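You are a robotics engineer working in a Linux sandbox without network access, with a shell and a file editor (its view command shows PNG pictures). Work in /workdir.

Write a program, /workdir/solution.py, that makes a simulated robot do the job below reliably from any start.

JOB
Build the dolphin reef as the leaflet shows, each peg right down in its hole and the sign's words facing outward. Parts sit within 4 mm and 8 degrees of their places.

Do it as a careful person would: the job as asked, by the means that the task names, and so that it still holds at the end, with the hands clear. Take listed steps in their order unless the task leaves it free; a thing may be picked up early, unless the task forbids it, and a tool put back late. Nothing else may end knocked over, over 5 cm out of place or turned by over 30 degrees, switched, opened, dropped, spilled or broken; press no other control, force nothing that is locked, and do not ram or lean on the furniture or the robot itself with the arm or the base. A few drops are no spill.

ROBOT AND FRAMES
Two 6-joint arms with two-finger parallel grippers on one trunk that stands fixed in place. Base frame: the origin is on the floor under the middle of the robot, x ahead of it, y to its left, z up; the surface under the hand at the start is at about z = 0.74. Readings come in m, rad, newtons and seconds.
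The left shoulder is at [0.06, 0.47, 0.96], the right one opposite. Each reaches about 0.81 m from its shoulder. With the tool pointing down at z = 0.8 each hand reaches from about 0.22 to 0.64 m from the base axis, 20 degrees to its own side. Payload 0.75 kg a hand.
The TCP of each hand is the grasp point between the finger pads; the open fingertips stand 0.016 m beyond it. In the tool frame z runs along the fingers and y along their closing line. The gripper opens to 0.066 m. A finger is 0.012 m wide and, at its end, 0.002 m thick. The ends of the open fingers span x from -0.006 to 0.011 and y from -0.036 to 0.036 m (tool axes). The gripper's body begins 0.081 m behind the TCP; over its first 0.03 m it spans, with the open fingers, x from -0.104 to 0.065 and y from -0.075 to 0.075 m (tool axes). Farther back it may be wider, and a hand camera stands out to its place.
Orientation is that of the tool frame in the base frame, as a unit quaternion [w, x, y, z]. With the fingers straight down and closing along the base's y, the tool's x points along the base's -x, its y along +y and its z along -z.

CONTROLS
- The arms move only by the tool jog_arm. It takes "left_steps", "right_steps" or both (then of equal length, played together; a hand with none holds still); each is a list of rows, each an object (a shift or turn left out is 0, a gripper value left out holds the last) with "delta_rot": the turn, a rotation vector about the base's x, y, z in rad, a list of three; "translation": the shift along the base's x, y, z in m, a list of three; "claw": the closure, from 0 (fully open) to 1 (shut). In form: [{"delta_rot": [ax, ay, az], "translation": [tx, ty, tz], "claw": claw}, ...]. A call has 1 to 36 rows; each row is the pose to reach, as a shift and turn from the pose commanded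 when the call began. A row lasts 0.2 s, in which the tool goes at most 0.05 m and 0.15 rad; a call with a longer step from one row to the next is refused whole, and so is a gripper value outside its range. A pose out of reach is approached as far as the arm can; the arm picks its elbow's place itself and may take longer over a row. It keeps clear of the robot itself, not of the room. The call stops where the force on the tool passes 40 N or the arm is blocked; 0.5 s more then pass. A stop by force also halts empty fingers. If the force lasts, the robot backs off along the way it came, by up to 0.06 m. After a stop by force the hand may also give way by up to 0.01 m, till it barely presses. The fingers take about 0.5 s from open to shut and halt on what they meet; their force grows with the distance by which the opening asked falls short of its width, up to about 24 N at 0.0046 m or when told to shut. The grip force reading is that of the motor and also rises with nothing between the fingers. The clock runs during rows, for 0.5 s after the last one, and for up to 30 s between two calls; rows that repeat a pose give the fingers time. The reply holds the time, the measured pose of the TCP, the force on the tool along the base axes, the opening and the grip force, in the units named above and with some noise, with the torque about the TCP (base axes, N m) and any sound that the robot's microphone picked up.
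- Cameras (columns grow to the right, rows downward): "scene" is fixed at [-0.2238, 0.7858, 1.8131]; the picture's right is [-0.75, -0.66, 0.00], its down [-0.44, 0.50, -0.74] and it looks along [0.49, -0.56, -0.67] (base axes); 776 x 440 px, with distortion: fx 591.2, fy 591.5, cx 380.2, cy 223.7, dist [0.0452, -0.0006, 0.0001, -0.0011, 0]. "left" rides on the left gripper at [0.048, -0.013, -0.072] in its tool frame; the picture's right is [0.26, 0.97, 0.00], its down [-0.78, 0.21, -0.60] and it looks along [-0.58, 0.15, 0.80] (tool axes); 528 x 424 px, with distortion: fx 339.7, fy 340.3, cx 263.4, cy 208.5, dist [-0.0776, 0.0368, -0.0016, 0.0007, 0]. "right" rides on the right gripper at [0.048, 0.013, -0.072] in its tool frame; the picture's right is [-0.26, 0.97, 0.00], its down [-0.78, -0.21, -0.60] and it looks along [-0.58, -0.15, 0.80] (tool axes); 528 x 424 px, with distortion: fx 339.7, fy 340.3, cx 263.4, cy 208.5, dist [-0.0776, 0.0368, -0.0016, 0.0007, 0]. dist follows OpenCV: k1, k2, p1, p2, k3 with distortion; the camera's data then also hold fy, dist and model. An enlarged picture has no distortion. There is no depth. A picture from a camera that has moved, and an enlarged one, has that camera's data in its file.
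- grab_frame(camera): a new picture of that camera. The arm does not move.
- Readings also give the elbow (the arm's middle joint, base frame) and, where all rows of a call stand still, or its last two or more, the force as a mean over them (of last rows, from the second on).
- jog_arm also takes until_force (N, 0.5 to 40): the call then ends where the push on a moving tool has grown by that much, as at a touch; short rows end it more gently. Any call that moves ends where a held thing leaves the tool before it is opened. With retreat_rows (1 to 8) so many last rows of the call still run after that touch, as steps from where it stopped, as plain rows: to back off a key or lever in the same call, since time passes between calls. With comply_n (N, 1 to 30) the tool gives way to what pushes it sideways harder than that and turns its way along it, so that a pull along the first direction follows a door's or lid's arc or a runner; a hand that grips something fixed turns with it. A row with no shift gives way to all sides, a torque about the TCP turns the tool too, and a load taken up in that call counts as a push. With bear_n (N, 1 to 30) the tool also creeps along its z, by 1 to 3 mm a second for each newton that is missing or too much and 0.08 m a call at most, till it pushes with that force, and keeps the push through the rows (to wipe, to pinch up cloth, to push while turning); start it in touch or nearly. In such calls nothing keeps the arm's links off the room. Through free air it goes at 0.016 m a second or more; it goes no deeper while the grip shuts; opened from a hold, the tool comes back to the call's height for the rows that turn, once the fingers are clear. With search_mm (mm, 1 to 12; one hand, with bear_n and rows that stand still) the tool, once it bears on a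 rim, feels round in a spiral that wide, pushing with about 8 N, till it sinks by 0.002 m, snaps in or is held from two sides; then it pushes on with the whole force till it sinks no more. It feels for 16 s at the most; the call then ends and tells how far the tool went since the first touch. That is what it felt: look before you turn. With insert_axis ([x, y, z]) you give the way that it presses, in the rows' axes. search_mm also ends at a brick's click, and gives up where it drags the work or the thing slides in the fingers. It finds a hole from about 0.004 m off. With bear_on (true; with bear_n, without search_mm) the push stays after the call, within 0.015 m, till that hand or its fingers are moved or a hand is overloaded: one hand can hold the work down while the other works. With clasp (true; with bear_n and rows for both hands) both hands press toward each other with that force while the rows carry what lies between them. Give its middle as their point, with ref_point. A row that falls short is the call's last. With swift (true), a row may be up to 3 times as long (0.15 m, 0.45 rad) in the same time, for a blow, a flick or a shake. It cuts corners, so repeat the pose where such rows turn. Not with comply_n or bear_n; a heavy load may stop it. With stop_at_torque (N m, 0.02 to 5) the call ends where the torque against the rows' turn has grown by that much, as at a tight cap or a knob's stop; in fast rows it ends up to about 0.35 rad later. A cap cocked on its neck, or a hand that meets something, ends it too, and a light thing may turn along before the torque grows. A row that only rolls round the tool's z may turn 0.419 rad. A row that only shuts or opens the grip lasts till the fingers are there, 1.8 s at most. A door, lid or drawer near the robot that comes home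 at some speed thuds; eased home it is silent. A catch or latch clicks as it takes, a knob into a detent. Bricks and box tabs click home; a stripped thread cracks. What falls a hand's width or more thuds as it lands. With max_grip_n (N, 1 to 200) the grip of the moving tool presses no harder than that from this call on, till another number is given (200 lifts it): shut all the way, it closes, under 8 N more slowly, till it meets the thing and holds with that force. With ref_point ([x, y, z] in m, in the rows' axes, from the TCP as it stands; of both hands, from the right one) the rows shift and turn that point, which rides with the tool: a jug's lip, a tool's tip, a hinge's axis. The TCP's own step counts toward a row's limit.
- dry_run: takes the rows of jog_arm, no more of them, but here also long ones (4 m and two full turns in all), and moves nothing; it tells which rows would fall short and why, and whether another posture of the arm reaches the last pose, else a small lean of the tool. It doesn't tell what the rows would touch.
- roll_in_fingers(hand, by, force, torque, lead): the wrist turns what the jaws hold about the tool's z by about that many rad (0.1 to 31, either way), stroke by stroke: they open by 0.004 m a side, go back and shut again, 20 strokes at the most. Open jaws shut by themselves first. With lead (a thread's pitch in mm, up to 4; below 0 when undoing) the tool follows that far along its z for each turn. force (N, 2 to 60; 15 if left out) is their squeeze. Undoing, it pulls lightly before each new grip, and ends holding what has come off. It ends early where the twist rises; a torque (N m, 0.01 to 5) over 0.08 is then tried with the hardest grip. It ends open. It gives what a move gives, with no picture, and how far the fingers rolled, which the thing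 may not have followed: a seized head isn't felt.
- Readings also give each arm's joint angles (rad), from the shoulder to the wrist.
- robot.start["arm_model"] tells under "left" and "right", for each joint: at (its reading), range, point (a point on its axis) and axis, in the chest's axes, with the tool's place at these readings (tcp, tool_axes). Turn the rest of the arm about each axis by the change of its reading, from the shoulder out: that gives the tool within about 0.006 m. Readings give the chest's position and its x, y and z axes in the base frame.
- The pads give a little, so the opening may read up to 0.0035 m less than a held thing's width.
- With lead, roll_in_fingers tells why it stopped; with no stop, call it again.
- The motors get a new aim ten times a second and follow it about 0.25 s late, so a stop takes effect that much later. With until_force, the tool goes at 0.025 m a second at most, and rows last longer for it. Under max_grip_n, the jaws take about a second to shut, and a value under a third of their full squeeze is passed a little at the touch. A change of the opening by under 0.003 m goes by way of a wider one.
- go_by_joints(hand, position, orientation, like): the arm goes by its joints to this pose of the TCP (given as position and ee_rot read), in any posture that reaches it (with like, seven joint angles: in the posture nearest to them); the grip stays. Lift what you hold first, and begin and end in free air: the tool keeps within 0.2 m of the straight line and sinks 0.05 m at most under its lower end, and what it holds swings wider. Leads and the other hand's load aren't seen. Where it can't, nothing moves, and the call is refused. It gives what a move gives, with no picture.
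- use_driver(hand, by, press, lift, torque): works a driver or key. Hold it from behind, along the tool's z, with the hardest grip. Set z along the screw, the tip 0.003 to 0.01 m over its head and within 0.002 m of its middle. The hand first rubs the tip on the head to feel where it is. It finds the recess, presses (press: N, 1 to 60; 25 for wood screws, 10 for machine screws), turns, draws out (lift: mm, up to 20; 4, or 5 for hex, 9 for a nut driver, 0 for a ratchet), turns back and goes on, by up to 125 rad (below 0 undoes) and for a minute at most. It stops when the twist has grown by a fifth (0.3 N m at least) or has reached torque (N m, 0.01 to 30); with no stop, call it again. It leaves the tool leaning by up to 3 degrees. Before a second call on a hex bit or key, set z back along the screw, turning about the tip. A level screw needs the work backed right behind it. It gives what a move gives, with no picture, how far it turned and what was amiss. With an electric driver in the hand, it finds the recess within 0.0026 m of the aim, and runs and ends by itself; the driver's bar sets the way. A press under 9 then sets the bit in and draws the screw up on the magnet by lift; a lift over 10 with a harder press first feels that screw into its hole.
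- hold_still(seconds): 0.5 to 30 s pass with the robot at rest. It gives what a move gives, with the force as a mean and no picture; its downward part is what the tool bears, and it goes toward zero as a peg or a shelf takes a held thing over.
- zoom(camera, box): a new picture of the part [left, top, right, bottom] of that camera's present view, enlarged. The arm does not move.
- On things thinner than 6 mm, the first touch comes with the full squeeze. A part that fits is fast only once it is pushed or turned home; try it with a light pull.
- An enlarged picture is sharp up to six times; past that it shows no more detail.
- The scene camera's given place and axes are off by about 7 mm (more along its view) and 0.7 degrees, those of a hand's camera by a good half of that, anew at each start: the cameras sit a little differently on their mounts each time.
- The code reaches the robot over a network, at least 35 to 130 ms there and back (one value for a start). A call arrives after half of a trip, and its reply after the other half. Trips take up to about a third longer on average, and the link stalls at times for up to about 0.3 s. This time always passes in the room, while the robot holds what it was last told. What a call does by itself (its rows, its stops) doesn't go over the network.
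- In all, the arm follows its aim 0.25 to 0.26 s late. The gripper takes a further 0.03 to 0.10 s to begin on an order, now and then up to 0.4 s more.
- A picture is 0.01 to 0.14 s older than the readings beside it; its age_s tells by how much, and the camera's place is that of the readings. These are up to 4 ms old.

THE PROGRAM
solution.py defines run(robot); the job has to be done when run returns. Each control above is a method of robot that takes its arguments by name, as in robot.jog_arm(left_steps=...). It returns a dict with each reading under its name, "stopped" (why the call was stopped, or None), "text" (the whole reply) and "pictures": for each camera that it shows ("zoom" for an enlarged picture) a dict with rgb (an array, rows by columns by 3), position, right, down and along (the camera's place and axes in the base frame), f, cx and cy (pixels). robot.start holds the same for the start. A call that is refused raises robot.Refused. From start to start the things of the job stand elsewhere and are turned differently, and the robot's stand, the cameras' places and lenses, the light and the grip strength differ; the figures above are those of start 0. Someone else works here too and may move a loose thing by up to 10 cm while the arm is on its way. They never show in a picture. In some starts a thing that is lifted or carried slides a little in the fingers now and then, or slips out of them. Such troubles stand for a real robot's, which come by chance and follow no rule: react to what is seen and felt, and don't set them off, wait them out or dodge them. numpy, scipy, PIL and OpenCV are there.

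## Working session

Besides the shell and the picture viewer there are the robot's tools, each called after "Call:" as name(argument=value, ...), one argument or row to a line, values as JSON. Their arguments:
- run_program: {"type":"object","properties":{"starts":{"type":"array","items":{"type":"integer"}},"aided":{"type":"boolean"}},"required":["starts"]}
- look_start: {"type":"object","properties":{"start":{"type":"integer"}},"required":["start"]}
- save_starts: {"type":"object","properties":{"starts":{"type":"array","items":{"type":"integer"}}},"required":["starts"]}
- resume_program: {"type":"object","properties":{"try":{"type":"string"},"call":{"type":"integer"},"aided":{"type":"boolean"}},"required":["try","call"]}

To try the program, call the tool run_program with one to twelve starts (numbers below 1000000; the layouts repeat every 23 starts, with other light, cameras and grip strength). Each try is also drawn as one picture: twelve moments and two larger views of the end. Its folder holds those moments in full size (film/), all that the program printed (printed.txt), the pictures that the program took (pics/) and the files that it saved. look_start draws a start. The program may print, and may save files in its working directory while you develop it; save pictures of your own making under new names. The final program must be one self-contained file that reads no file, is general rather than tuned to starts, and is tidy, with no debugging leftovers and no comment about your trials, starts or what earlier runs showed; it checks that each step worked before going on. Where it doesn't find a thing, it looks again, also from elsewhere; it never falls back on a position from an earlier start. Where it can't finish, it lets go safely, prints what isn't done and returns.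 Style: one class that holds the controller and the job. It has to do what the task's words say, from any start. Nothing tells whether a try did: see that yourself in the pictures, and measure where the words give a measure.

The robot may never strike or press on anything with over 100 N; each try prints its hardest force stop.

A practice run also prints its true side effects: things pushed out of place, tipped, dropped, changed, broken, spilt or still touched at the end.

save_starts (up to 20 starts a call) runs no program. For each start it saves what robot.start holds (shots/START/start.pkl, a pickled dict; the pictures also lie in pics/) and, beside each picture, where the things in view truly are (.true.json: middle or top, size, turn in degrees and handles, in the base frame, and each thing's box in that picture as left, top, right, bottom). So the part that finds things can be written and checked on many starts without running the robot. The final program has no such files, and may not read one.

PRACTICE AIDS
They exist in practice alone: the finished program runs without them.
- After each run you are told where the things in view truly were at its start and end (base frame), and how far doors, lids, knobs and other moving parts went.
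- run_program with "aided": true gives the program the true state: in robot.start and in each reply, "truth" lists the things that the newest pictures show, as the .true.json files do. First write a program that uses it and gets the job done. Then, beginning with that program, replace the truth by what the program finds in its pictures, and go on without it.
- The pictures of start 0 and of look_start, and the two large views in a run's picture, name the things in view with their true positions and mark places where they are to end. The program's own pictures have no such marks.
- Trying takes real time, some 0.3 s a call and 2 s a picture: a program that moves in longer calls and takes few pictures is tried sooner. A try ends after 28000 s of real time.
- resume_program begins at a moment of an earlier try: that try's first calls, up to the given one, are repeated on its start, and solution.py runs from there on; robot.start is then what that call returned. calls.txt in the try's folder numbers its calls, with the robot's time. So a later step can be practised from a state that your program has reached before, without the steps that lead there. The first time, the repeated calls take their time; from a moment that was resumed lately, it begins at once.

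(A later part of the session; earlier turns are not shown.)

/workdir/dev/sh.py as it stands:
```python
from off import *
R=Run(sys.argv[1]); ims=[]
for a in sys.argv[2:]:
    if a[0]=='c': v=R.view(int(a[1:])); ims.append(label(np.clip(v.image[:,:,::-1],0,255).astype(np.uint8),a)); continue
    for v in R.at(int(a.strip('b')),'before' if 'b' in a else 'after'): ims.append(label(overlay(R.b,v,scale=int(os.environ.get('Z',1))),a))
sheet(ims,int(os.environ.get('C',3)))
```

Call:
run_program(
  starts=[185,186,188,190,191,192,193,194,195,196],
)

```text
start 185: the program ran to its end; ended at 853 s after 475 calls; force stops 0; side effects: none; picture: runs/023_start185/film.png
truly, at the start (base frame, m): orange coral middle [0.455, 0.363, 0.779], turned -94.0 degrees; pink coral middle [0.449, 0.263, 0.774], turned -94.0 degrees; green seaweed middle [0.364, 0.279, 0.781], turned -57.0 degrees; tall wave middle [0.365, 0.058, 0.809], turned -71.0 degrees; medium wave middle [0.714, 0.302, 0.792], turned -110.0 degrees; short wave middle [0.669, 0.187, 0.775], turned 172.0 degrees; pegged turtle middle [0.304, -0.399, 0.759], turned -50.0 degrees; title sign middle [0.501, -0.25, 0.766], turned -95.0 degrees; large leaping dolphin middle [0.67, -0.314, 0.804], turned -95.0 degrees; medium leaping dolphin middle [0.59, -0.256, 0.802], turned -95.0 degrees; small leaping dolphin middle [0.579, -0.385, 0.798], turned -95.0 degrees; reef base middle [0.548, -0.008, 0.761], turned -90.0 degrees; drying board middle [0.58, -0.316, 0.764], turned -95.0 degrees
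truly, at the end (base frame, m): orange coral middle [0.611, 0.007, 0.801], turned -90.0 degrees; pink coral middle [0.537, -0.123, 0.796], turned -90.0 degrees; green seaweed middle [0.541, 0.125, 0.81], turned 90.0 degrees; tall wave middle [0.604, -0.073, 0.838], turned -90.0 degrees; medium wave middle [0.577, 0.07, 0.822], turned -90.0 degrees; short wave middle [0.537, -0.035, 0.804], turned -90.0 degrees; pegged turtle middle [0.499, 0.056, 0.788], turned -89.0 degrees; title sign middle [0.479, -0.045, 0.788], turned -90.0 degrees; large leaping dolphin middle [0.604, -0.063, 0.923], turned -90.0 degrees; medium leaping dolphin middle [0.578, 0.078, 0.888], turned -91.0 degrees; small leaping dolphin middle [0.537, -0.028, 0.85], turned -90.0 degrees; hammer snout middle [0.459, 0.534, 0.747], turned -84.0 degrees; hinge pin middle [0.578, 0.544, 0.761], turned -90.0 degrees; drying board middle [0.536, 0.308, 0.75], turned -94.0 degrees; drying board middle [0.581, -0.315, 0.764], turned -95.0 degrees; small back fin middle [0.632, 0.57, 0.772], turned -90.0 degrees
[329] Trouble: the left hand has no good hold of the turtle.
[345] Trouble: the left hand has no good hold of the turtle.
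The dolphin reef is built.
sea 1 l p1 59s | pincor 8 lr p1 102s | oracor 8 l p1 46s | showav 15 lr p1 113s | medwav 4 l p1 56s | talwav 2 r p1 63s | sig 0 r p1 52s | tur 5 rl p0 60s | tur 0 l p0 24s | tur 0  p1 42s | smadol 1 r p1 42s | meddol 6 r p1 49s | lardol 4 r p1 41s
real 1026 s, cpu 145 s

start 186: the program ran to its end; ended at 928 s after 479 calls; force stops 0; side effects: none; picture: runs/023_start186/film.png
truly, at the start (base frame, m): orange coral middle [0.448, 0.28, 0.779], turned -88.0 degrees; pink coral middle [0.452, 0.18, 0.774], turned -88.0 degrees; green seaweed middle [0.414, 0.385, 0.781], turned 67.0 degrees; tall wave middle [0.588, 0.37, 0.809], turned 164.0 degrees; medium wave middle [0.718, 0.188, 0.792], turned 13.0 degrees; short wave middle [0.752, 0.346, 0.775], turned -59.0 degrees; pegged turtle middle [0.717, -0.383, 0.759], turned -106.0 degrees; title sign middle [0.446, -0.316, 0.766], turned -106.0 degrees; large leaping dolphin middle [0.601, -0.41, 0.804], turned -106.0 degrees; medium leaping dolphin middle [0.533, -0.338, 0.802], turned -106.0 degrees; small leaping dolphin middle [0.497, -0.463, 0.798], turned -106.0 degrees; side fin middle [0.464, 0.652, 0.748], turned -90.0 degrees; side fin middle [0.459, 0.567, 0.748], turned -90.0 degrees; hinge pin middle [0.578, 0.626, 0.761], turned -90.0 degrees; shark head middle [0.554, 0.768, 0.761], turned -90.0 degrees; hammer snout middle [0.459, 0.484, 0.747], turned -84.0 degrees
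truly, at the end (base frame, m): orange coral middle [0.611, -0.043, 0.801], turned 90.0 degrees; pink coral middle [0.537, -0.173, 0.796], turned 90.0 degrees; green seaweed middle [0.541, 0.075, 0.81], turned -90.0 degrees; tall wave middle [0.604, -0.123, 0.838], turned -90.0 degrees; medium wave middle [0.577, 0.02, 0.822], turned -90.0 degrees; short wave middle [0.537, -0.085, 0.804], turned -90.0 degrees; pegged turtle middle [0.499, 0.006, 0.788], turned -90.0 degrees; title sign middle [0.479, -0.095, 0.788], turned -90.0 degrees; large leaping dolphin middle [0.604, -0.113, 0.923], turned -91.0 degrees; medium leaping dolphin middle [0.577, 0.029, 0.888], turned -90.0 degrees; small leaping dolphin middle [0.537, -0.078, 0.85], turned -91.0 degrees; hammer snout middle [0.459, 0.484, 0.747], turned -84.0 degrees; side fin middle [0.459, 0.567, 0.748], turned -90.0 degrees; drying board middle [0.511, -0.395, 0.764], turned -106.0 degrees; hinge pin middle [0.578, 0.538, 0.761], turned -90.0 degrees; hinge pin middle [0.578, 0.582, 0.761], turned -90.0 degrees
The dolphin reef is built.
sea 1 l p1 117s | pincor 8 lr p1 92s | oracor 11 lr p1 89s | showav 13 lr p1 86s | medwav 4 l p1 66s | talwav 9 lr p2 122s | sig 1 r p1 61s | tur 17 r p1 70s | smadol 1 r p1 53s | meddol 6 r p1 56s | lardol 1 r p1 42s
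real 1139 s, cpu 158 s

start 188: the program ran to its end; ended at 792 s after 451 calls; force stops 0; side effects: none; picture: runs/023_start188/film.png
truly, at the start (base frame, m): orange coral middle [0.464, 0.231, 0.779], turned -88.0 degrees; pink coral middle [0.468, 0.131, 0.774], turned -88.0 degrees; green seaweed middle [0.57, 0.34, 0.781], turned -33.0 degrees; tall wave middle [0.29, 0.075, 0.809], turned 43.0 degrees; medium wave middle [0.396, -0.026, 0.792], turned -122.0 degrees; short wave middle [0.727, 0.293, 0.775], turned -13.0 degrees; pegged turtle middle [0.264, -0.206, 0.759], turned 53.0 degrees; title sign middle [0.482, -0.406, 0.766], turned -90.0 degrees; large leaping dolphin middle [0.657, -0.455, 0.804], turned -90.0 degrees; medium leaping dolphin middle [0.572, -0.405, 0.802], turned -90.0 degrees; small leaping dolphin middle [0.571, -0.534, 0.798], turned -90.0 degrees; drying board middle [0.551, 0.184, 0.75], turned -88.0 degrees; reef base middle [0.548, -0.108, 0.761], turned -90.0 degrees
truly, at the end (base frame, m): orange coral middle [0.611, -0.093, 0.801], turned 90.0 degrees; pink coral middle [0.537, -0.223, 0.796], turned -90.0 degrees; green seaweed middle [0.541, 0.025, 0.81], turned -90.0 degrees; tall wave middle [0.604, -0.173, 0.838], turned -90.0 degrees; medium wave middle [0.577, -0.03, 0.822], turned -90.0 degrees; short wave middle [0.537, -0.135, 0.804], turned -90.0 degrees; pegged turtle middle [0.499, -0.044, 0.788], turned -90.0 degrees; title sign middle [0.479, -0.145, 0.788], turned -90.0 degrees; large leaping dolphin middle [0.604, -0.163, 0.923], turned -89.0 degrees; medium leaping dolphin middle [0.578, -0.022, 0.888], turned -91.0 degrees; small leaping dolphin middle [0.537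, -0.128, 0.85], turned -90.0 degrees; hammer snout middle [0.459, 0.434, 0.747], turned -84.0 degrees; hinge pin middle [0.578, 0.444, 0.761], turned -90.0 degrees; drying board middle [0.567, -0.465, 0.764], turned -90.0 degrees; small back fin middle [0.632, 0.47, 0.772], turned -90.0 degrees; large back fin middle [0.632, 0.55, 0.782], turned -90.0 degrees
The dolphin reef is built.
sea 2 l p1 54s | pincor 8 lr p1 82s | oracor 9 lr p1 89s | showav 9 lr p1 73s | medwav 5 r p1 63s | talwav 2 r p1 64s | sig 0 r p1 59s | tur 1 r p1 64s | smadol 1 r p1 54s | meddol 1 r p1 52s | lardol 4 r p1 43s
real 982 s, cpu 138 s

start 190: the program ran to its end; ended at 943 s after 506 calls; force stops 0; side effects: none; picture: runs/023_start190/film.png
truly, at the start (base frame, m): orange coral middle [0.454, 0.35, 0.779], turned -90.0 degrees; pink coral middle [0.454, 0.25, 0.774], turned -90.0 degrees; green seaweed middle [0.548, 0.433, 0.781], turned -76.0 degrees; tall wave middle [0.745, 0.257, 0.809], turned 33.0 degrees; medium wave middle [0.709, 0.431, 0.792], turned 58.0 degrees; short wave middle [0.729, 0.324, 0.775], turned -11.0 degrees; pegged turtle middle [0.443, -0.498, 0.759], turned -92.0 degrees; title sign middle [0.43, -0.263, 0.766], turned -84.0 degrees; large leaping dolphin middle [0.609, -0.293, 0.804], turned -84.0 degrees; medium leaping dolphin middle [0.519, -0.252, 0.802], turned -84.0 degrees; small leaping dolphin middle [0.532, -0.381, 0.798], turned -84.0 degrees; side fin middle [0.464, 0.702, 0.748], turned -90.0 degrees; side fin middle [0.459, 0.617, 0.748], turned -90.0 degrees; hammer snout middle [0.459, 0.534, 0.747], turned -84.0 degrees; hinge pin middle [0.578, 0.676, 0.761], turned -90.0 degrees; shark head middle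 [0.554, 0.818, 0.761], turned -90.0 degrees
truly, at the end (base frame, m): orange coral middle [0.611, 0.007, 0.801], turned 90.0 degrees; pink coral middle [0.537, -0.123, 0.796], turned -90.0 degrees; green seaweed middle [0.541, 0.125, 0.81], turned -90.0 degrees; tall wave middle [0.604, -0.073, 0.838], turned -90.0 degrees; medium wave middle [0.577, 0.07, 0.822], turned -90.0 degrees; short wave middle [0.537, -0.035, 0.804], turned -90.0 degrees; pegged turtle middle [0.499, 0.056, 0.788], turned -87.0 degrees; title sign middle [0.479, -0.045, 0.788], turned -90.0 degrees; large leaping dolphin middle [0.604, -0.063, 0.923], turned -91.0 degrees; medium leaping dolphin middle [0.577, 0.078, 0.888], turned -90.0 degrees; small leaping dolphin middle [0.537, -0.028, 0.85], turned -88.0 degrees; hammer snout middle [0.459, 0.534, 0.747], turned -84.0 degrees; side fin middle [0.459, 0.617, 0.748], turned -90.0 degrees; drying board middle [0.521, -0.311, 0.764], turned -84.0 degrees; hinge pin middle [0.578, 0.544, 0.761], turned -90.0 degrees; hinge pin middle [0.578, 0.588, 0.761], turned -90.0 degrees
[320] Trouble: the left hand has no good hold of the turtle.
[339] Trouble: the left hand has no good hold of the turtle.
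The dolphin reef is built.
sea 1 l p1 58s | pincor 8 lr p1 86s | oracor 7 l p2 61s | showav 6 l p2 63s | medwav 4 l p1 63s | talwav 12 lr p1 94s | sig 1 r p1 66s | tur 16 rl p0 66s | tur 0 l p0 30s | tur 0 lr p1 108s | smadol 1 r p1 55s | meddol 6 r p1 56s | lardol 1 r p1 51s
real 1224 s, cpu 174 s

start 191: the program ran to its end; ended at 1037 s after 596 calls; force stops 0; side effects: none; picture: runs/023_start191/film.png
truly, at the start (base frame, m): orange coral middle [0.396, 0.379, 0.779], turned -98.0 degrees; pink coral middle [0.383, 0.279, 0.774], turned -98.0 degrees; green seaweed middle [0.37, 0.082, 0.781], turned -47.0 degrees; tall wave middle [0.535, 0.508, 0.749], turned -179.0 degrees; medium wave middle [0.357, 0.006, 0.792], turned 144.0 degrees; short wave middle [0.452, 0.186, 0.775], turned 177.0 degrees; pegged turtle middle [0.373, -0.155, 0.759], turned -68.0 degrees; title sign middle [0.444, -0.296, 0.766], turned -101.0 degrees; large leaping dolphin middle [0.607, -0.375, 0.804], turned -101.0 degrees; medium leaping dolphin middle [0.532, -0.31, 0.802], turned -101.0 degrees; small leaping dolphin middle [0.508, -0.438, 0.798], turned -101.0 degrees; drying board middle [0.516, -0.368, 0.764], turned -101.0 degrees; reef base middle [0.548, -0.008, 0.761], turned -90.0 degrees; drying board middle [0.474, 0.318, 0.75], turned -98.0 degrees
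truly, at the end (base frame, m): orange coral middle [0.611, 0.007, 0.801], turned 89.0 degrees; pink coral middle [0.537, -0.123, 0.796], turned 90.0 degrees; green seaweed middle [0.541, 0.125, 0.81], turned -90.0 degrees; tall wave middle [0.604, -0.073, 0.838], turned -90.0 degrees; medium wave middle [0.577, 0.07, 0.822], turned -90.0 degrees; short wave middle [0.537, -0.035, 0.804], turned -90.0 degrees; pegged turtle middle [0.499, 0.056, 0.788], turned -89.0 degrees; title sign middle [0.479, -0.045, 0.788], turned -90.0 degrees; large leaping dolphin middle [0.604, -0.062, 0.923], turned -90.0 degrees; medium leaping dolphin middle [0.577, 0.078, 0.888], turned -89.0 degrees; small leaping dolphin middle [0.538, -0.028, 0.85], turned -90.0 degrees; hammer snout middle [0.455, 0.533, 0.747], turned -86.0 degrees; drying board middle [0.518, -0.368, 0.764], turned -101.0 degrees; side fin middle [0.459, 0.617, 0.748], turned -90.0 degrees; drying board middle [0.475, 0.318, 0.75], turned -97.0 degrees; hinge pin middle [0.579, 0.544, 0.761], turned -93.0 degrees
[422] Trouble: the turtle cannot be pushed home as it is held.
The dolphin reef is built.
sea 1 l p1 62s | pincor 8 lr p1 86s | oracor 7 l p1 54s | showav 9 lr p1 110s | medwav 3 l p1 64s | talwav 10 lr p1 100s | sig 1 r p6 101s | tur 2 r p4 93s | tur 0 lr p1 108s | smadol 2 r p2 65s | meddol 7 r p1 55s | lardol 4 r p1 46s
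real 1235 s, cpu 151 s

start 192: the program ran to its end; ended at 1072 s after 602 calls; force stops 0; side effects: none; picture: runs/023_start192/film.png
truly, at the start (base frame, m): orange coral middle [0.504, 0.3, 0.779], turned -90.0 degrees; pink coral middle [0.504, 0.2, 0.774], turned -90.0 degrees; green seaweed middle [0.41, 0.101, 0.781], turned -179.0 degrees; tall wave middle [0.773, 0.356, 0.809], turned -47.0 degrees; medium wave middle [0.754, 0.29, 0.792], turned 6.0 degrees; short wave middle [0.338, 0.335, 0.775], turned -122.0 degrees; pegged turtle middle [0.39, -0.305, 0.759], turned -134.0 degrees; title sign middle [0.519, -0.356, 0.766], turned -81.0 degrees; large leaping dolphin middle [0.699, -0.375, 0.804], turned -81.0 degrees; medium leaping dolphin middle [0.607, -0.34, 0.802], turned -81.0 degrees; small leaping dolphin middle [0.628, -0.468, 0.798], turned -81.0 degrees; reef base middle [0.598, -0.058, 0.761], turned -90.0 degrees; drying board middle [0.612, -0.4, 0.764], turned -81.0 degrees
truly, at the end (base frame, m): orange coral middle [0.661, -0.043, 0.801], turned -90.0 degrees; pink coral middle [0.587, -0.173, 0.796], turned -90.0 degrees; green seaweed middle [0.591, 0.075, 0.81], turned 90.0 degrees; tall wave middle [0.654, -0.123, 0.838], turned -91.0 degrees; medium wave middle [0.627, 0.02, 0.822], turned -90.0 degrees; short wave middle [0.587, -0.085, 0.804], turned -90.0 degrees; pegged turtle middle [0.549, 0.005, 0.788], turned -90.0 degrees; title sign middle [0.529, -0.095, 0.788], turned -90.0 degrees; large leaping dolphin middle [0.654, -0.113, 0.923], turned -91.0 degrees; medium leaping dolphin middle [0.627, 0.028, 0.888], turned -89.0 degrees; small leaping dolphin middle [0.587, -0.079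, 0.85], turned -91.0 degrees; hammer snout middle [0.509, 0.484, 0.747], turned -84.0 degrees; side fin middle [0.514, 0.652, 0.748], turned -90.0 degrees; drying board middle [0.614, -0.399, 0.764], turned -81.0 degrees
[116] Trouble: the left arm was stopped: stopped in row 10 (left hand): the held thing left the tool; the commanded pose is now the measured one.
[506] Trouble: the medium dolphin cannot be pushed home as it is held.
The dolphin reef is built.
sea 2 l p2 71s | pincor 8 lr p1 86s | oracor 12 l p0 18s | oracor 11 lr p1 95s | showav 9 lr p2 97s | medwav 14 lr p1 99s | talwav 11 lr p1 102s | sig 0 r p1 55s | tur 9 rlr p1 125s | smadol 5 r p2 66s | meddol 7 r p1 50s | meddol 0 l p2 68s | lardol 5 r p1 52s
real 1307 s, cpu 162 s

start 193: the program ran to its end; ended at 994 s after 540 calls; force stops 0; side effects: none; picture: runs/023_start193/film.png
truly, at the start (base frame, m): orange coral middle [0.433, 0.285, 0.779], turned -91.0 degrees; pink coral middle [0.431, 0.184, 0.774], turned -91.0 degrees; green seaweed middle [0.302, 0.276, 0.781], turned 87.0 degrees; tall wave middle [0.708, 0.31, 0.809], turned 175.0 degrees; medium wave middle [0.476, 0.411, 0.792], turned -127.0 degrees; short wave middle [0.681, 0.242, 0.775], turned -92.0 degrees; pegged turtle middle [0.343, -0.122, 0.759], turned 157.0 degrees; large leaping dolphin middle [0.642, -0.393, 0.804], turned -80.0 degrees; medium leaping dolphin middle [0.55, -0.358, 0.802], turned -80.0 degrees; small leaping dolphin middle [0.571, -0.486, 0.798], turned -80.0 degrees; reef base middle [0.548, -0.058, 0.761], turned -90.0 degrees; drying board middle [0.517, 0.233, 0.75], turned -91.0 degrees
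truly, at the end (base frame, m): orange coral middle [0.611, -0.043, 0.801], turned 90.0 degrees; pink coral middle [0.537, -0.173, 0.796], turned 90.0 degrees; green seaweed middle [0.541, 0.075, 0.81], turned -90.0 degrees; tall wave middle [0.604, -0.123, 0.838], turned -91.0 degrees; medium wave middle [0.577, 0.02, 0.822], turned -91.0 degrees; short wave middle [0.537, -0.085, 0.804], turned -90.0 degrees; pegged turtle middle [0.499, 0.005, 0.788], turned -90.0 degrees; title sign middle [0.479, -0.095, 0.788], turned -90.0 degrees; large leaping dolphin middle [0.604, -0.113, 0.923], turned -91.0 degrees; medium leaping dolphin middle [0.577, 0.028, 0.888], turned -91.0 degrees; small leaping dolphin middle [0.537, -0.079, 0.85], turned -90.0 degrees; hammer snout middle [0.459, 0.484, 0.747], turned -84.0 degrees; side fin middle [0.459, 0.567, 0.748], turned -90.0 degrees; hinge pin middle [0.578, 0.494, 0.761], turned -90.0 degrees; hinge pin middle [0.578, 0.538, 0.761], turned -90.0 degrees; drying board middle [0.556, -0.417, 0.764], turned -81.0 degrees
The dolphin reef is built.
sea 1 l p3 88s | pincor 8 lr p1 87s | oracor 11 lr p1 88s | showav 22 lrlr p1 200s | medwav 3 l p2 70s | talwav 10 lr p1 106s | sig 0 r p1 60s | tur 1 r p1 70s | smadol 1 r p1 48s | meddol 5 r p1 58s | lardol 4 r p1 48s
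real 1210 s, cpu 176 s

start 194: the program ran to its end; ended at 924 s after 519 calls; force stops 0; side effects: none; picture: runs/023_start194/film.png
truly, at the start (base frame, m): orange coral middle [0.454, 0.3, 0.779], turned -90.0 degrees; pink coral middle [0.454, 0.2, 0.774], turned -90.0 degrees; green seaweed middle [0.507, 0.421, 0.781], turned 131.0 degrees; tall wave middle [0.673, 0.348, 0.809], turned 91.0 degrees; medium wave middle [0.4, 0.142, 0.792], turned 102.0 degrees; short wave middle [0.364, 0.331, 0.775], turned -77.0 degrees; pegged turtle middle [0.338, -0.031, 0.759], turned 117.0 degrees; title sign middle [0.418, -0.346, 0.766], turned -98.0 degrees; large leaping dolphin middle [0.585, -0.417, 0.804], turned -98.0 degrees; medium leaping dolphin middle [0.508, -0.356, 0.802], turned -98.0 degrees; small leaping dolphin middle [0.49, -0.485, 0.798], turned -98.0 degrees; drying board middle [0.539, 0.25, 0.75], turned -90.0 degrees; reef base middle [0.548, -0.058, 0.761], turned -90.0 degrees; drying board middle [0.494, -0.415, 0.764], turned -98.0 degrees; leaflet middle [0.795, 0.012, 0.873], turned -83.0 degrees; hammer snout middle [0.459, 0.484, 0.747], turned -84.0 degrees
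truly, at the end (base frame, m): orange coral middle [0.611, -0.043, 0.801], turned 91.0 degrees; pink coral middle [0.537, -0.173, 0.796], turned -90.0 degrees; green seaweed middle [0.541, 0.075, 0.81], turned -90.0 degrees; tall wave middle [0.604, -0.123, 0.838], turned -90.0 degrees; medium wave middle [0.577, 0.02, 0.822], turned -90.0 degrees; short wave middle [0.537, -0.085, 0.804], turned -90.0 degrees; pegged turtle middle [0.499, 0.006, 0.788], turned -90.0 degrees; title sign middle [0.479, -0.095, 0.788], turned -90.0 degrees; large leaping dolphin middle [0.604, -0.113, 0.923], turned -90.0 degrees; medium leaping dolphin middle [0.577, 0.028, 0.888], turned -90.0 degrees; small leaping dolphin middle [0.537, -0.078, 0.85], turned -90.0 degrees; hammer snout middle [0.459, 0.484, 0.747], turned -84.0 degrees; drying board middle [0.494, -0.415, 0.764], turned -98.0 degrees; hinge pin middle [0.578, 0.582, 0.761], turned -90.0 degrees; hinge pin middle [0.578, 0.626, 0.761], turned -90.0 degrees; peg block middle [0.604, 0.56, 0.753], turned -90.0 degrees
The dolphin reef is built.
sea 1 l p1 59s | pincor 8 lr p2 110s | oracor 11 lr p1 82s | showav 8 lr p2 113s | medwav 9 lrl p1 125s | talwav 10 lr p1 91s | sig 1 r p1 53s | tur 2 r p1 68s | smadol 1 r p1 44s | meddol 4 r p1 61s | lardol 1 r p1 40s
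real 1119 s, cpu 145 s

start 195: the program ran to its end; ended at 895 s after 508 calls; force stops 0; side effects: none; picture: runs/023_start195/film.png
truly, at the start (base frame, m): orange coral middle [0.399, 0.281, 0.779], turned -89.0 degrees; pink coral middle [0.401, 0.181, 0.774], turned -89.0 degrees; green seaweed middle [0.371, 0.069, 0.781], turned 89.0 degrees; tall wave middle [0.485, 0.404, 0.809], turned 83.0 degrees; medium wave middle [0.661, 0.241, 0.749], turned 105.0 degrees; short wave middle [0.737, 0.278, 0.775], turned -56.0 degrees; pegged turtle middle [0.354, -0.51, 0.757], turned -2.0 degrees; title sign middle [0.379, -0.32, 0.766], turned -91.0 degrees; large leaping dolphin middle [0.553, -0.371, 0.804], turned -91.0 degrees; medium leaping dolphin middle [0.469, -0.32, 0.802], turned -91.0 degrees; small leaping dolphin middle [0.467, -0.449, 0.798], turned -91.0 degrees; reef base middle [0.548, -0.058, 0.761], turned -90.0 degrees; drying board middle [0.485, 0.233, 0.75], turned -89.0 degrees; drying board middle [0.463, -0.38, 0.764], turned -91.0 degrees
truly, at the end (base frame, m): orange coral middle [0.611, -0.043, 0.801], turned -90.0 degrees; pink coral middle [0.537, -0.173, 0.796], turned -90.0 degrees; green seaweed middle [0.541, 0.075, 0.81], turned 90.0 degrees; tall wave middle [0.604, -0.123, 0.838], turned -90.0 degrees; medium wave middle [0.577, 0.02, 0.822], turned -90.0 degrees; short wave middle [0.537, -0.085, 0.804], turned -90.0 degrees; pegged turtle middle [0.499, 0.005, 0.788], turned -90.0 degrees; title sign middle [0.479, -0.095, 0.788], turned -90.0 degrees; large leaping dolphin middle [0.605, -0.113, 0.923], turned -91.0 degrees; medium leaping dolphin middle [0.577, 0.028, 0.888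], turned -90.0 degrees; small leaping dolphin middle [0.537, -0.078, 0.85], turned -91.0 degrees; drying board middle [0.464, -0.38, 0.764], turned -91.0 degrees; hammer snout middle [0.459, 0.484, 0.747], turned -84.0 degrees; small back fin middle [0.632, 0.52, 0.772], turned -90.0 degrees; peg block middle [0.604, 0.56, 0.753], turned -90.0 degrees
The dolphin reef is built.
sea 1 l p1 59s | pincor 5 r p2 77s | oracor 11 lr p2 90s | showav 11 lr p1 77s | medwav 14 lr p1 103s | talwav 8 lr p2 102s | sig 1 r p2 61s | tur 3 r p1 79s | smadol 1 r p1 50s | meddol 5 r p1 54s | lardol 0 r p1 42s
real 1114 s, cpu 153 s

start 196: the program ran to its end; ended at 874 s after 491 calls; force stops 0; side effects: none; picture: runs/023_start196/film.png
truly, at the start (base frame, m): orange coral middle [0.443, 0.279, 0.779], turned -86.0 degrees; pink coral middle [0.45, 0.179, 0.774], turned -86.0 degrees; green seaweed middle [0.507, 0.412, 0.781], turned 76.0 degrees; tall wave middle [0.409, 0.411, 0.809], turned -37.0 degrees; medium wave middle [0.702, 0.33, 0.792], turned 101.0 degrees; short wave middle [0.677, 0.156, 0.775], turned -72.0 degrees; pegged turtle middle [0.478, -0.504, 0.759], turned 112.0 degrees; title sign middle [0.525, -0.371, 0.766], turned -83.0 degrees; large leaping dolphin middle [0.705, -0.399, 0.804], turned -83.0 degrees; medium leaping dolphin middle [0.615, -0.359, 0.802], turned -83.0 degrees; small leaping dolphin middle [0.629, -0.488, 0.798], turned -83.0 degrees; drying board middle [0.532, 0.236, 0.75], turned -86.0 degrees; reef base middle [0.548, -0.058, 0.761], turned -90.0 degrees
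truly, at the end (base frame, m): orange coral middle [0.611, -0.043, 0.801], turned 91.0 degrees; pink coral middle [0.537, -0.173, 0.796], turned 90.0 degrees; green seaweed middle [0.541, 0.075, 0.81], turned -90.0 degrees; tall wave middle [0.604, -0.123, 0.838], turned -89.0 degrees; medium wave middle [0.577, 0.02, 0.822], turned -90.0 degrees; short wave middle [0.537, -0.085, 0.804], turned -90.0 degrees; pegged turtle middle [0.499, 0.006, 0.788], turned -93.0 degrees; title sign middle [0.479, -0.095, 0.788], turned -90.0 degrees; large leaping dolphin middle [0.604, -0.113, 0.923], turned -89.0 degrees; medium leaping dolphin middle [0.577, 0.028, 0.888], turned -90.0 degrees; small leaping dolphin middle [0.537, -0.078, 0.85], turned -90.0 degrees; hammer snout middle [0.459, 0.484, 0.747], turned -84.0 degrees; side fin middle [0.459, 0.567, 0.748], turned -90.0 degrees; hinge pin middle [0.578, 0.494, 0.761], turned -90.0 degrees; hinge pin middle [0.578, 0.538, 0.761], turned -90.0 degrees; hinge pin middle [0.578, 0.582, 0.761], turned -90.0 degrees
The dolphin reef is built.
sea 1 l p1 70s | pincor 8 lr p2 113s | oracor 11 lr p2 81s | showav 11 lr p1 82s | medwav 12 lr p1 90s | talwav 8 lr p1 81s | sig 0 r p2 55s | tur 3 r p1 73s | smadol 3 r p1 42s | meddol 4 r p1 55s | lardol 4 r p1 42s
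real 1072 s, cpu 140 s
```

```bash
cd /workdir && grep -h HANG runs/023*/dev.txt | awk '{n=NF; h=($n>$(n-1))?$n:$(n-1); printf "%.2f %s\n", h-$(n-2), $0}' | sort -n | tail -4;  grep -h HANG runs/023*/dev.txt | awk '{print $(NF-2), $(NF-3)}' | sort -n | head -3; for r in 185 190; do echo $r; grep -E "turtle|closed|hold \[" runs/023_start$r/dev.txt | awk -F'[][ ]' '$2>=300 && $2<=375' | grep -v "agree\|watch_peg" | cut -c1-150; done
```

```text
0.01 [459 815s] HANG medium dolphin False 0.61 0.64 0.65 0.13
0.01 [462 822s] HANG large dolphin False 0.77 0.78 0.79 0.78
0.01 [510 938s] HANG large dolphin False 0.71 0.77 0.78 0.78
0.01 [83 189s] HANG pink coral False 0.63 0.79 0.80 0.80
0.57 0.58
0.58 0.59
0.61 0.61
185
[303 559s] INSTALL turtle
[303 559s]  inspect turtle
[309 574s]   fit#272 r turtle 0.59 [ 0.5  1.5 -0.2  0.   0.1  0.1]
[309 574s]  grasp right turtle at [-4.1  0.  11.4] z [-0.6  0.  -0.8] y [ 0. -1. -0.] open 56.00
[312 583s]   fit#275 r turtle 0.61 [ 0.2 -0.  -0.3  0.  -0.1  0.1]
[316 588s]   fit#278 r turtle 0.58 [ 0.  -0.   0.  -0.   0.1  0.1]
[317 590s]   closed 34.40 of 36.00 [ 0.3  0.  -1.  -0.   0.3 -0. ]
[319 592s]   fit#281 r turtle 0.56 [-0.2  0.2  0.3  0.8  0.6 -0.6]
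[322 605s]   fit#284 r turtle 0.61 [-0.1  0.1 -0.2  0.  -0.1 -0. ]
[322 605s]   hold [ 0.5  0.1 -0.9 -1.1  0.8  0. ] 34.40
[322 605s]  grasp left turtle at [-3.1  0.  -4.4] z [-0.8  0.   0.6] y [-0. -1. -0.] open 28.00
[325 612s]   fit#287 l turtle 0.47 [-0.6 -0.  -0.   0.   0.   0. ]
[325 612s]   fit#288 l turtle 0.45 [-0.1 -0.   0.2  0.1 -0.3 -0. ]
[325 612s]   fit#289 l turtle 0.46 [-0.1 -0.   0.2  0.  -0.1 -0.1]
[328 616s]   fit#292 l turtle 0.42 [ 0.   0.  -0.3  0.2 -0.1 -0.1]
[328 616s]   fit#293 l turtle 0.46 [ 0.   0.1 -0.2  0.2  0.  -0. ]
[328 616s]   fit#294 l turtle 0.43 [ 0.   0.1 -0.2  0.3  0.  -0. ]
[329 618s]   closed 10.80 of 8.00 
[329 618s] FAILED next_part Trouble('the left hand has no good hold of the turtle') ['f', 'next_part', 'install', 'install', 'hand_over', 'grasp', 'gr
[329 618s] RECOVER turtle
[335 626s]   fit#297 r turtle 0.61 [ 0.  -0.1  0.2 -0.6  0.5  0.1]
[335 626s]   hold [ 0.5  0.1 -1.  -1.1  0.9 -0. ] 34.40
[335 626s] INSTALL turtle
[338 638s]   fit#300 r turtle 0.56 [ 0.1  0.   0.  -0.2 -0.1  0.2]
[338 638s]   hold [ 0.4  0.1 -0.9 -0.8  0.8  0. ] 34.40
[338 638s]  grasp left turtle at [-3.5  0.  -5. ] z [-0.9  0.   0.5] y [-0. -1. -0.] open 28.00
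[341 644s]   fit#303 l turtle 0.55 [-0.2 -0.1 -0.1 -0.  -0.  -0. ]
[341 644s]   fit#304 l turtle 0.55 [-0.1 -0.   0.2  0.2 -0.5 -0.1]
[344 648s]   fit#307 l turtle 0.55 [ 0.1  0.1 -0.2  0.  -0.1 -0. ]
[345 650s]   closed 10.80 of 8.00 
[345 650s] FAILED next_part Trouble('the left hand has no good hold of the turtle') ['f', 'next_part', 'install', 'install', 'hand_over', 'grasp', 'gr
[345 650s] RECOVER turtle
[351 657s]   fit#310 r turtle 0.58 [-0.1 -0.  -0.  -0.4  0.4  0.5]
[351 657s]   hold [ 0.4  0.2 -1.  -0.5  0.6  0.2] 34.40
[351 657s] INSTALL turtle
[358 678s]   fit#315 r turtle 0.40 [-0.1 -0.   0.1  0.2  0.3 -0.3]
[358 678s]   fit#316 r turtle 0.40 [-0.1 -0.   0.1  0.3  0.3 -0.4]
[358 678s]   hold [ 0.5  0.1 -0.9 -0.9  0.9  0.1] 34.40
[361 681s]   fit#320 l turtle 0.46 [ 0.2 -0.   0.1  0.2 -0.4 -0.2]
[361 681s]   fit#321 l turtle 0.46 [ 0.2  0.   0.1  0.2 -0.4 -0.2]
[366 690s]     line hold [ 0.6 -0.  -0.7 -0.1 -0.3  0.2] lag [-3.1  9.2 11.2 -0.3 -2.7 -0.7]
[370 693s]   fit#325 l turtle 0.35 [ 0.6 -0.1 -0.1 -0.1 -2.5 -0.1]
[370 693s]   fit#326 l turtle 0.35 [ 0.6 -0.1 -0.1 -0.1 -2.6 -0.1]
[375 699s]   fit#330 l turtle 0.39 [ 0.6 -0.1 -0.3  0.1  2.5  0.9]
190
[303 568s]   fit#290 r turtle 0.74 [-2.5  0.2 -0.2 -0.1  0.3 -0. ]
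[306 571s]   fit#293 r turtle 0.50 [-0.8 -0.2  0.1  0.   0.2 -0. ]
[307 573s]   closed 34.70 of 36.00 [-0.   0.  -0.2  0.  -0.5  0. ]
[309 576s]   fit#296 r turtle 0.58 [-0.2  0.2  0.3  1.1  0.3 -0.2]
[312 593s]   fit#299 r turtle 0.33 [ 0.1  0.6 -1.2  0.5 -1.8 -1.5]
[312 593s]   fit#300 r turtle 0.55 [ 0.2  3.3 -0.6 12.7 -0.5  0.8]
[312 593s]   hold [-0.1 -0.8 -1.  13.9 -0.2  0.5] 33.60
[312 593s]  grasp left turtle at [ 0.  -3.6 -5.3] z [ 0.  -0.9  0.4] y [-1.  0.  0.] open 28.00
[316 602s]   fit#303 l turtle 0.39 [0.4 1.2 1.3 1.1 0.4 0.2]
[316 602s]   fit#304 l turtle 0.41 [ 0.2  1.  -0.4  0.2 -0.1 -0.4]
[316 602s]   fit#305 l turtle 0.42 [ 0.2  1.5 -0.5  0.1 -0.1 -0.4]
[319 606s]   fit#308 l turtle 0.51 [-0.  -0.7  0.4 -0.3 -0.1  0.5]
[319 606s]   fit#309 l turtle 0.52 [-0.1 -0.2  0.  -0.1 -0.   0.5]
[319 606s]   fit#310 l turtle 0.52 [-0.1 -0.2  0.  -0.1 -0.   0.5]
[320 608s]   closed 10.90 of 8.00 
[320 608s] FAILED next_part Trouble('the left hand has no good hold of the turtle') ['f', 'next_part', 'install', 'install', 'hand_over', 'grasp', 'gr
[320 608s] RECOVER turtle
[326 616s]   fit#313 r turtle 0.53 [ 0.3 -0.1 -0.1  0.  -1.  -0.4]
[326 616s]   fit#314 r turtle 0.55 [ 0.3 -0.1 -0.1  0.1 -0.9 -0.4]
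[326 616s]   hold [-0.1 -1.  -0.8 14.8  0.7  0.9] 33.60
[326 616s] INSTALL turtle
[330 630s]   fit#317 r turtle 0.47 [ 0.1  0.1  0.   0.1 -0.1  0.1]
[330 630s]   fit#318 r turtle 0.48 [ 0.1  0.1  0.   0.3 -0.1  0.1]
[330 630s]   hold [ 0.  -1.  -0.8 14.9  0.8  1. ] 33.60
[330 630s]  grasp left turtle at [ 0.  -3.6 -5.3] z [ 0.  -0.9  0.4] y [-1.  0.  0.] open 28.00
[334 637s]   fit#321 l turtle 0.49 [ 0.2  0.3  0.6  0.3 -0.1  0. ]
[334 637s]   fit#322 l turtle 0.47 [ 0.   0.2 -0.   0.2 -0.1 -0.3]
[334 637s]   fit#323 l turtle 0.48 [ 0.   0.5 -0.2  0.1 -0.2 -0.2]
[338 643s]   fit#326 l turtle 0.51 [ 0.   0.1  0.2 -0.2  0.3 -0. ]
[338 643s]   fit#327 l turtle 0.52 [-0.  -0.1  0.  -0.2  0.1  0.2]
[338 643s]   fit#328 l turtle 0.51 [-0.  -0.1  0.  -0.1  0.1  0.2]
[339 645s]   closed 10.90 of 8.00 
[339 645s] FAILED next_part Trouble('the left hand has no good hold of the turtle') ['f', 'next_part', 'install', 'install', 'hand_over', 'grasp', 'gr
[339 645s] RECOVER turtle
[345 653s]   fit#331 r turtle 0.49 [-0.2 -0.1 -0.2 -0.   0.7 -0.1]
[345 653s]   fit#332 r turtle 0.49 [-0.3 -0.1 -0.1  0.1  0.8 -0.1]
[345 653s]   hold [-0.1 -1.1 -0.8 14.9  0.   1.1] 33.60
[345 653s] INSTALL turtle
[350 671s]   fit#335 r turtle 0.58 [-0.2  0.1  0.2  0.1 -0.  -0.1]
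[350 671s]   hold [-0.3 -1.1 -0.6 15.1  0.   1. ] 33.60
[350 671s]  grasp left turtle at [-3.6  0.  -5.3] z [-0.9  0.   0.4] y [-0. -1. -0.] open 28.00
[353 679s]   fit#338 l turtle 0.57 [ 0.6 -0.3 -0.1  0.  -0.1  0. ]
[356 683s]   fit#341 l turtle 0.54 [ 0.2  0.2 -0.2  0.1 -0.   0.1]
[356 683s]   fit#342 l turtle 0.56 [ 0.3  0.1 -0.3  0.5 -0.  -0.1]
[357 685s]   closed 6.60 of 8.00 [ 1.7 -0.   0.5 -0.   0.1  0. ]
[360 689s]   fit#345 l turtle 0.77 [-0.2 -0.1  0.4  0.3  0.3  0.3]
[360 689s]   hold [ 2.  -0.   0.1  0.4  0.4  0.2] 6.60
[363 698s]   fit#348 l turtle 0.59 [ 0.1  0.1 -0.1 -0.2 -0.2 -0.2]
[363 698s]   hold [2.  0.1 0.2 0.2 0.3 0.1] 6.60
[363 698s]  grasp right turtle at [-4.1  0.  11.4] z [-0.6  0.  -0.8] y [ 0. -1. -0.] open 56.00
[367 707s]   fit#351 r turtle 0.58 [ 0.9  0.2 -0.3  0.   0.1 -0. ]
[371 712s]   fit#354 r turtle 0.52 [ 0.3 -0.1  0.3 -0.2  0.1 -0. ]
[371 712s]   fit#355 r turtle 0.54 [ 0.4 -0.   0.1 -0.2 -0.2  0.3]
[371 712s]   fit#356 r turtle 0.54 [ 0.  -0.   0.  -0.   0.1 -0.1]
[372 714s]   closed 34.70 of 36.00 [ 0.1  0.   0.5  0.  -0.1  0. ]
[375 718s]   fit#359 r turtle 0.58 [-0.5 -0.  -0.1 -0.5  0.5  0. ]
[375 718s]   hold [ 0.4  0.1  0.3  0.4  0.4 -0.3] 34.70
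```

```bash
cd /workdir && grep -n -i "turtle" -A6 src/b_kit.py | head -60; grep -n "ROUND_PARTS =\|FINGERTIP =" src/*.py; Z=2 C=2 ./py dev/sh.py 023_start185 307 c344
```

```text
15:    "turtle": ("base", (-64.7, -49.5, 0), (8, 8)),
16-    "small dolphin": ("short wave", (0.3, 0, 58), (8, 8)),
17-    "medium dolphin": ("medium wave", (0.2, 0, 92), (8, 8)),
18-    "large dolphin": ("tall wave", (0.6, 0, 125), (8, 8)),
19-}
20-DOLPHIN = dict(
21-    collar=(6.1, 6),
--
71:    "turtle": turtle_shape(
72-        collar=(6, 6.1),
73-        shell=[(-25.8, 0, 11.5, 2.3, 1.9), (-23.1, 0, 12.6, 6.7, 3.6), (-18.3, 0, 13.5, 11.9, 5.8),
74-               (-8.7, 0, 14.7, 16.6, 8.6), (-1.8, 0, 14.9, 17.9, 9.8), (5.8, 0, 14.8, 16.9, 9.2),
75-               (14.7, 0, 14.4, 13.8, 6.5), (18.8, 0, 14.6, 7.4, 4.8), (20.3, 0, 15, 5.1, 3.9)],
76-        head=[(18.6, 0, 14.2, 5.1, 4.5), (23.4, 0, 14, 4.3, 3.7), (29.7, 0, 15.9, 5.2, 4.4), (33.1, 0, 16.4, 3.5, 3),
77-              (34.3, 0, 16.3, 1.7, 1.8)],
src/d_arms.py:14:FINGERTIP = np.array([4.5, 0, 15]) * MM
src/d_arms.py:223:ROUND_PARTS = ("turtle", "small dolphin", "medium dolphin", "large dolphin")
```

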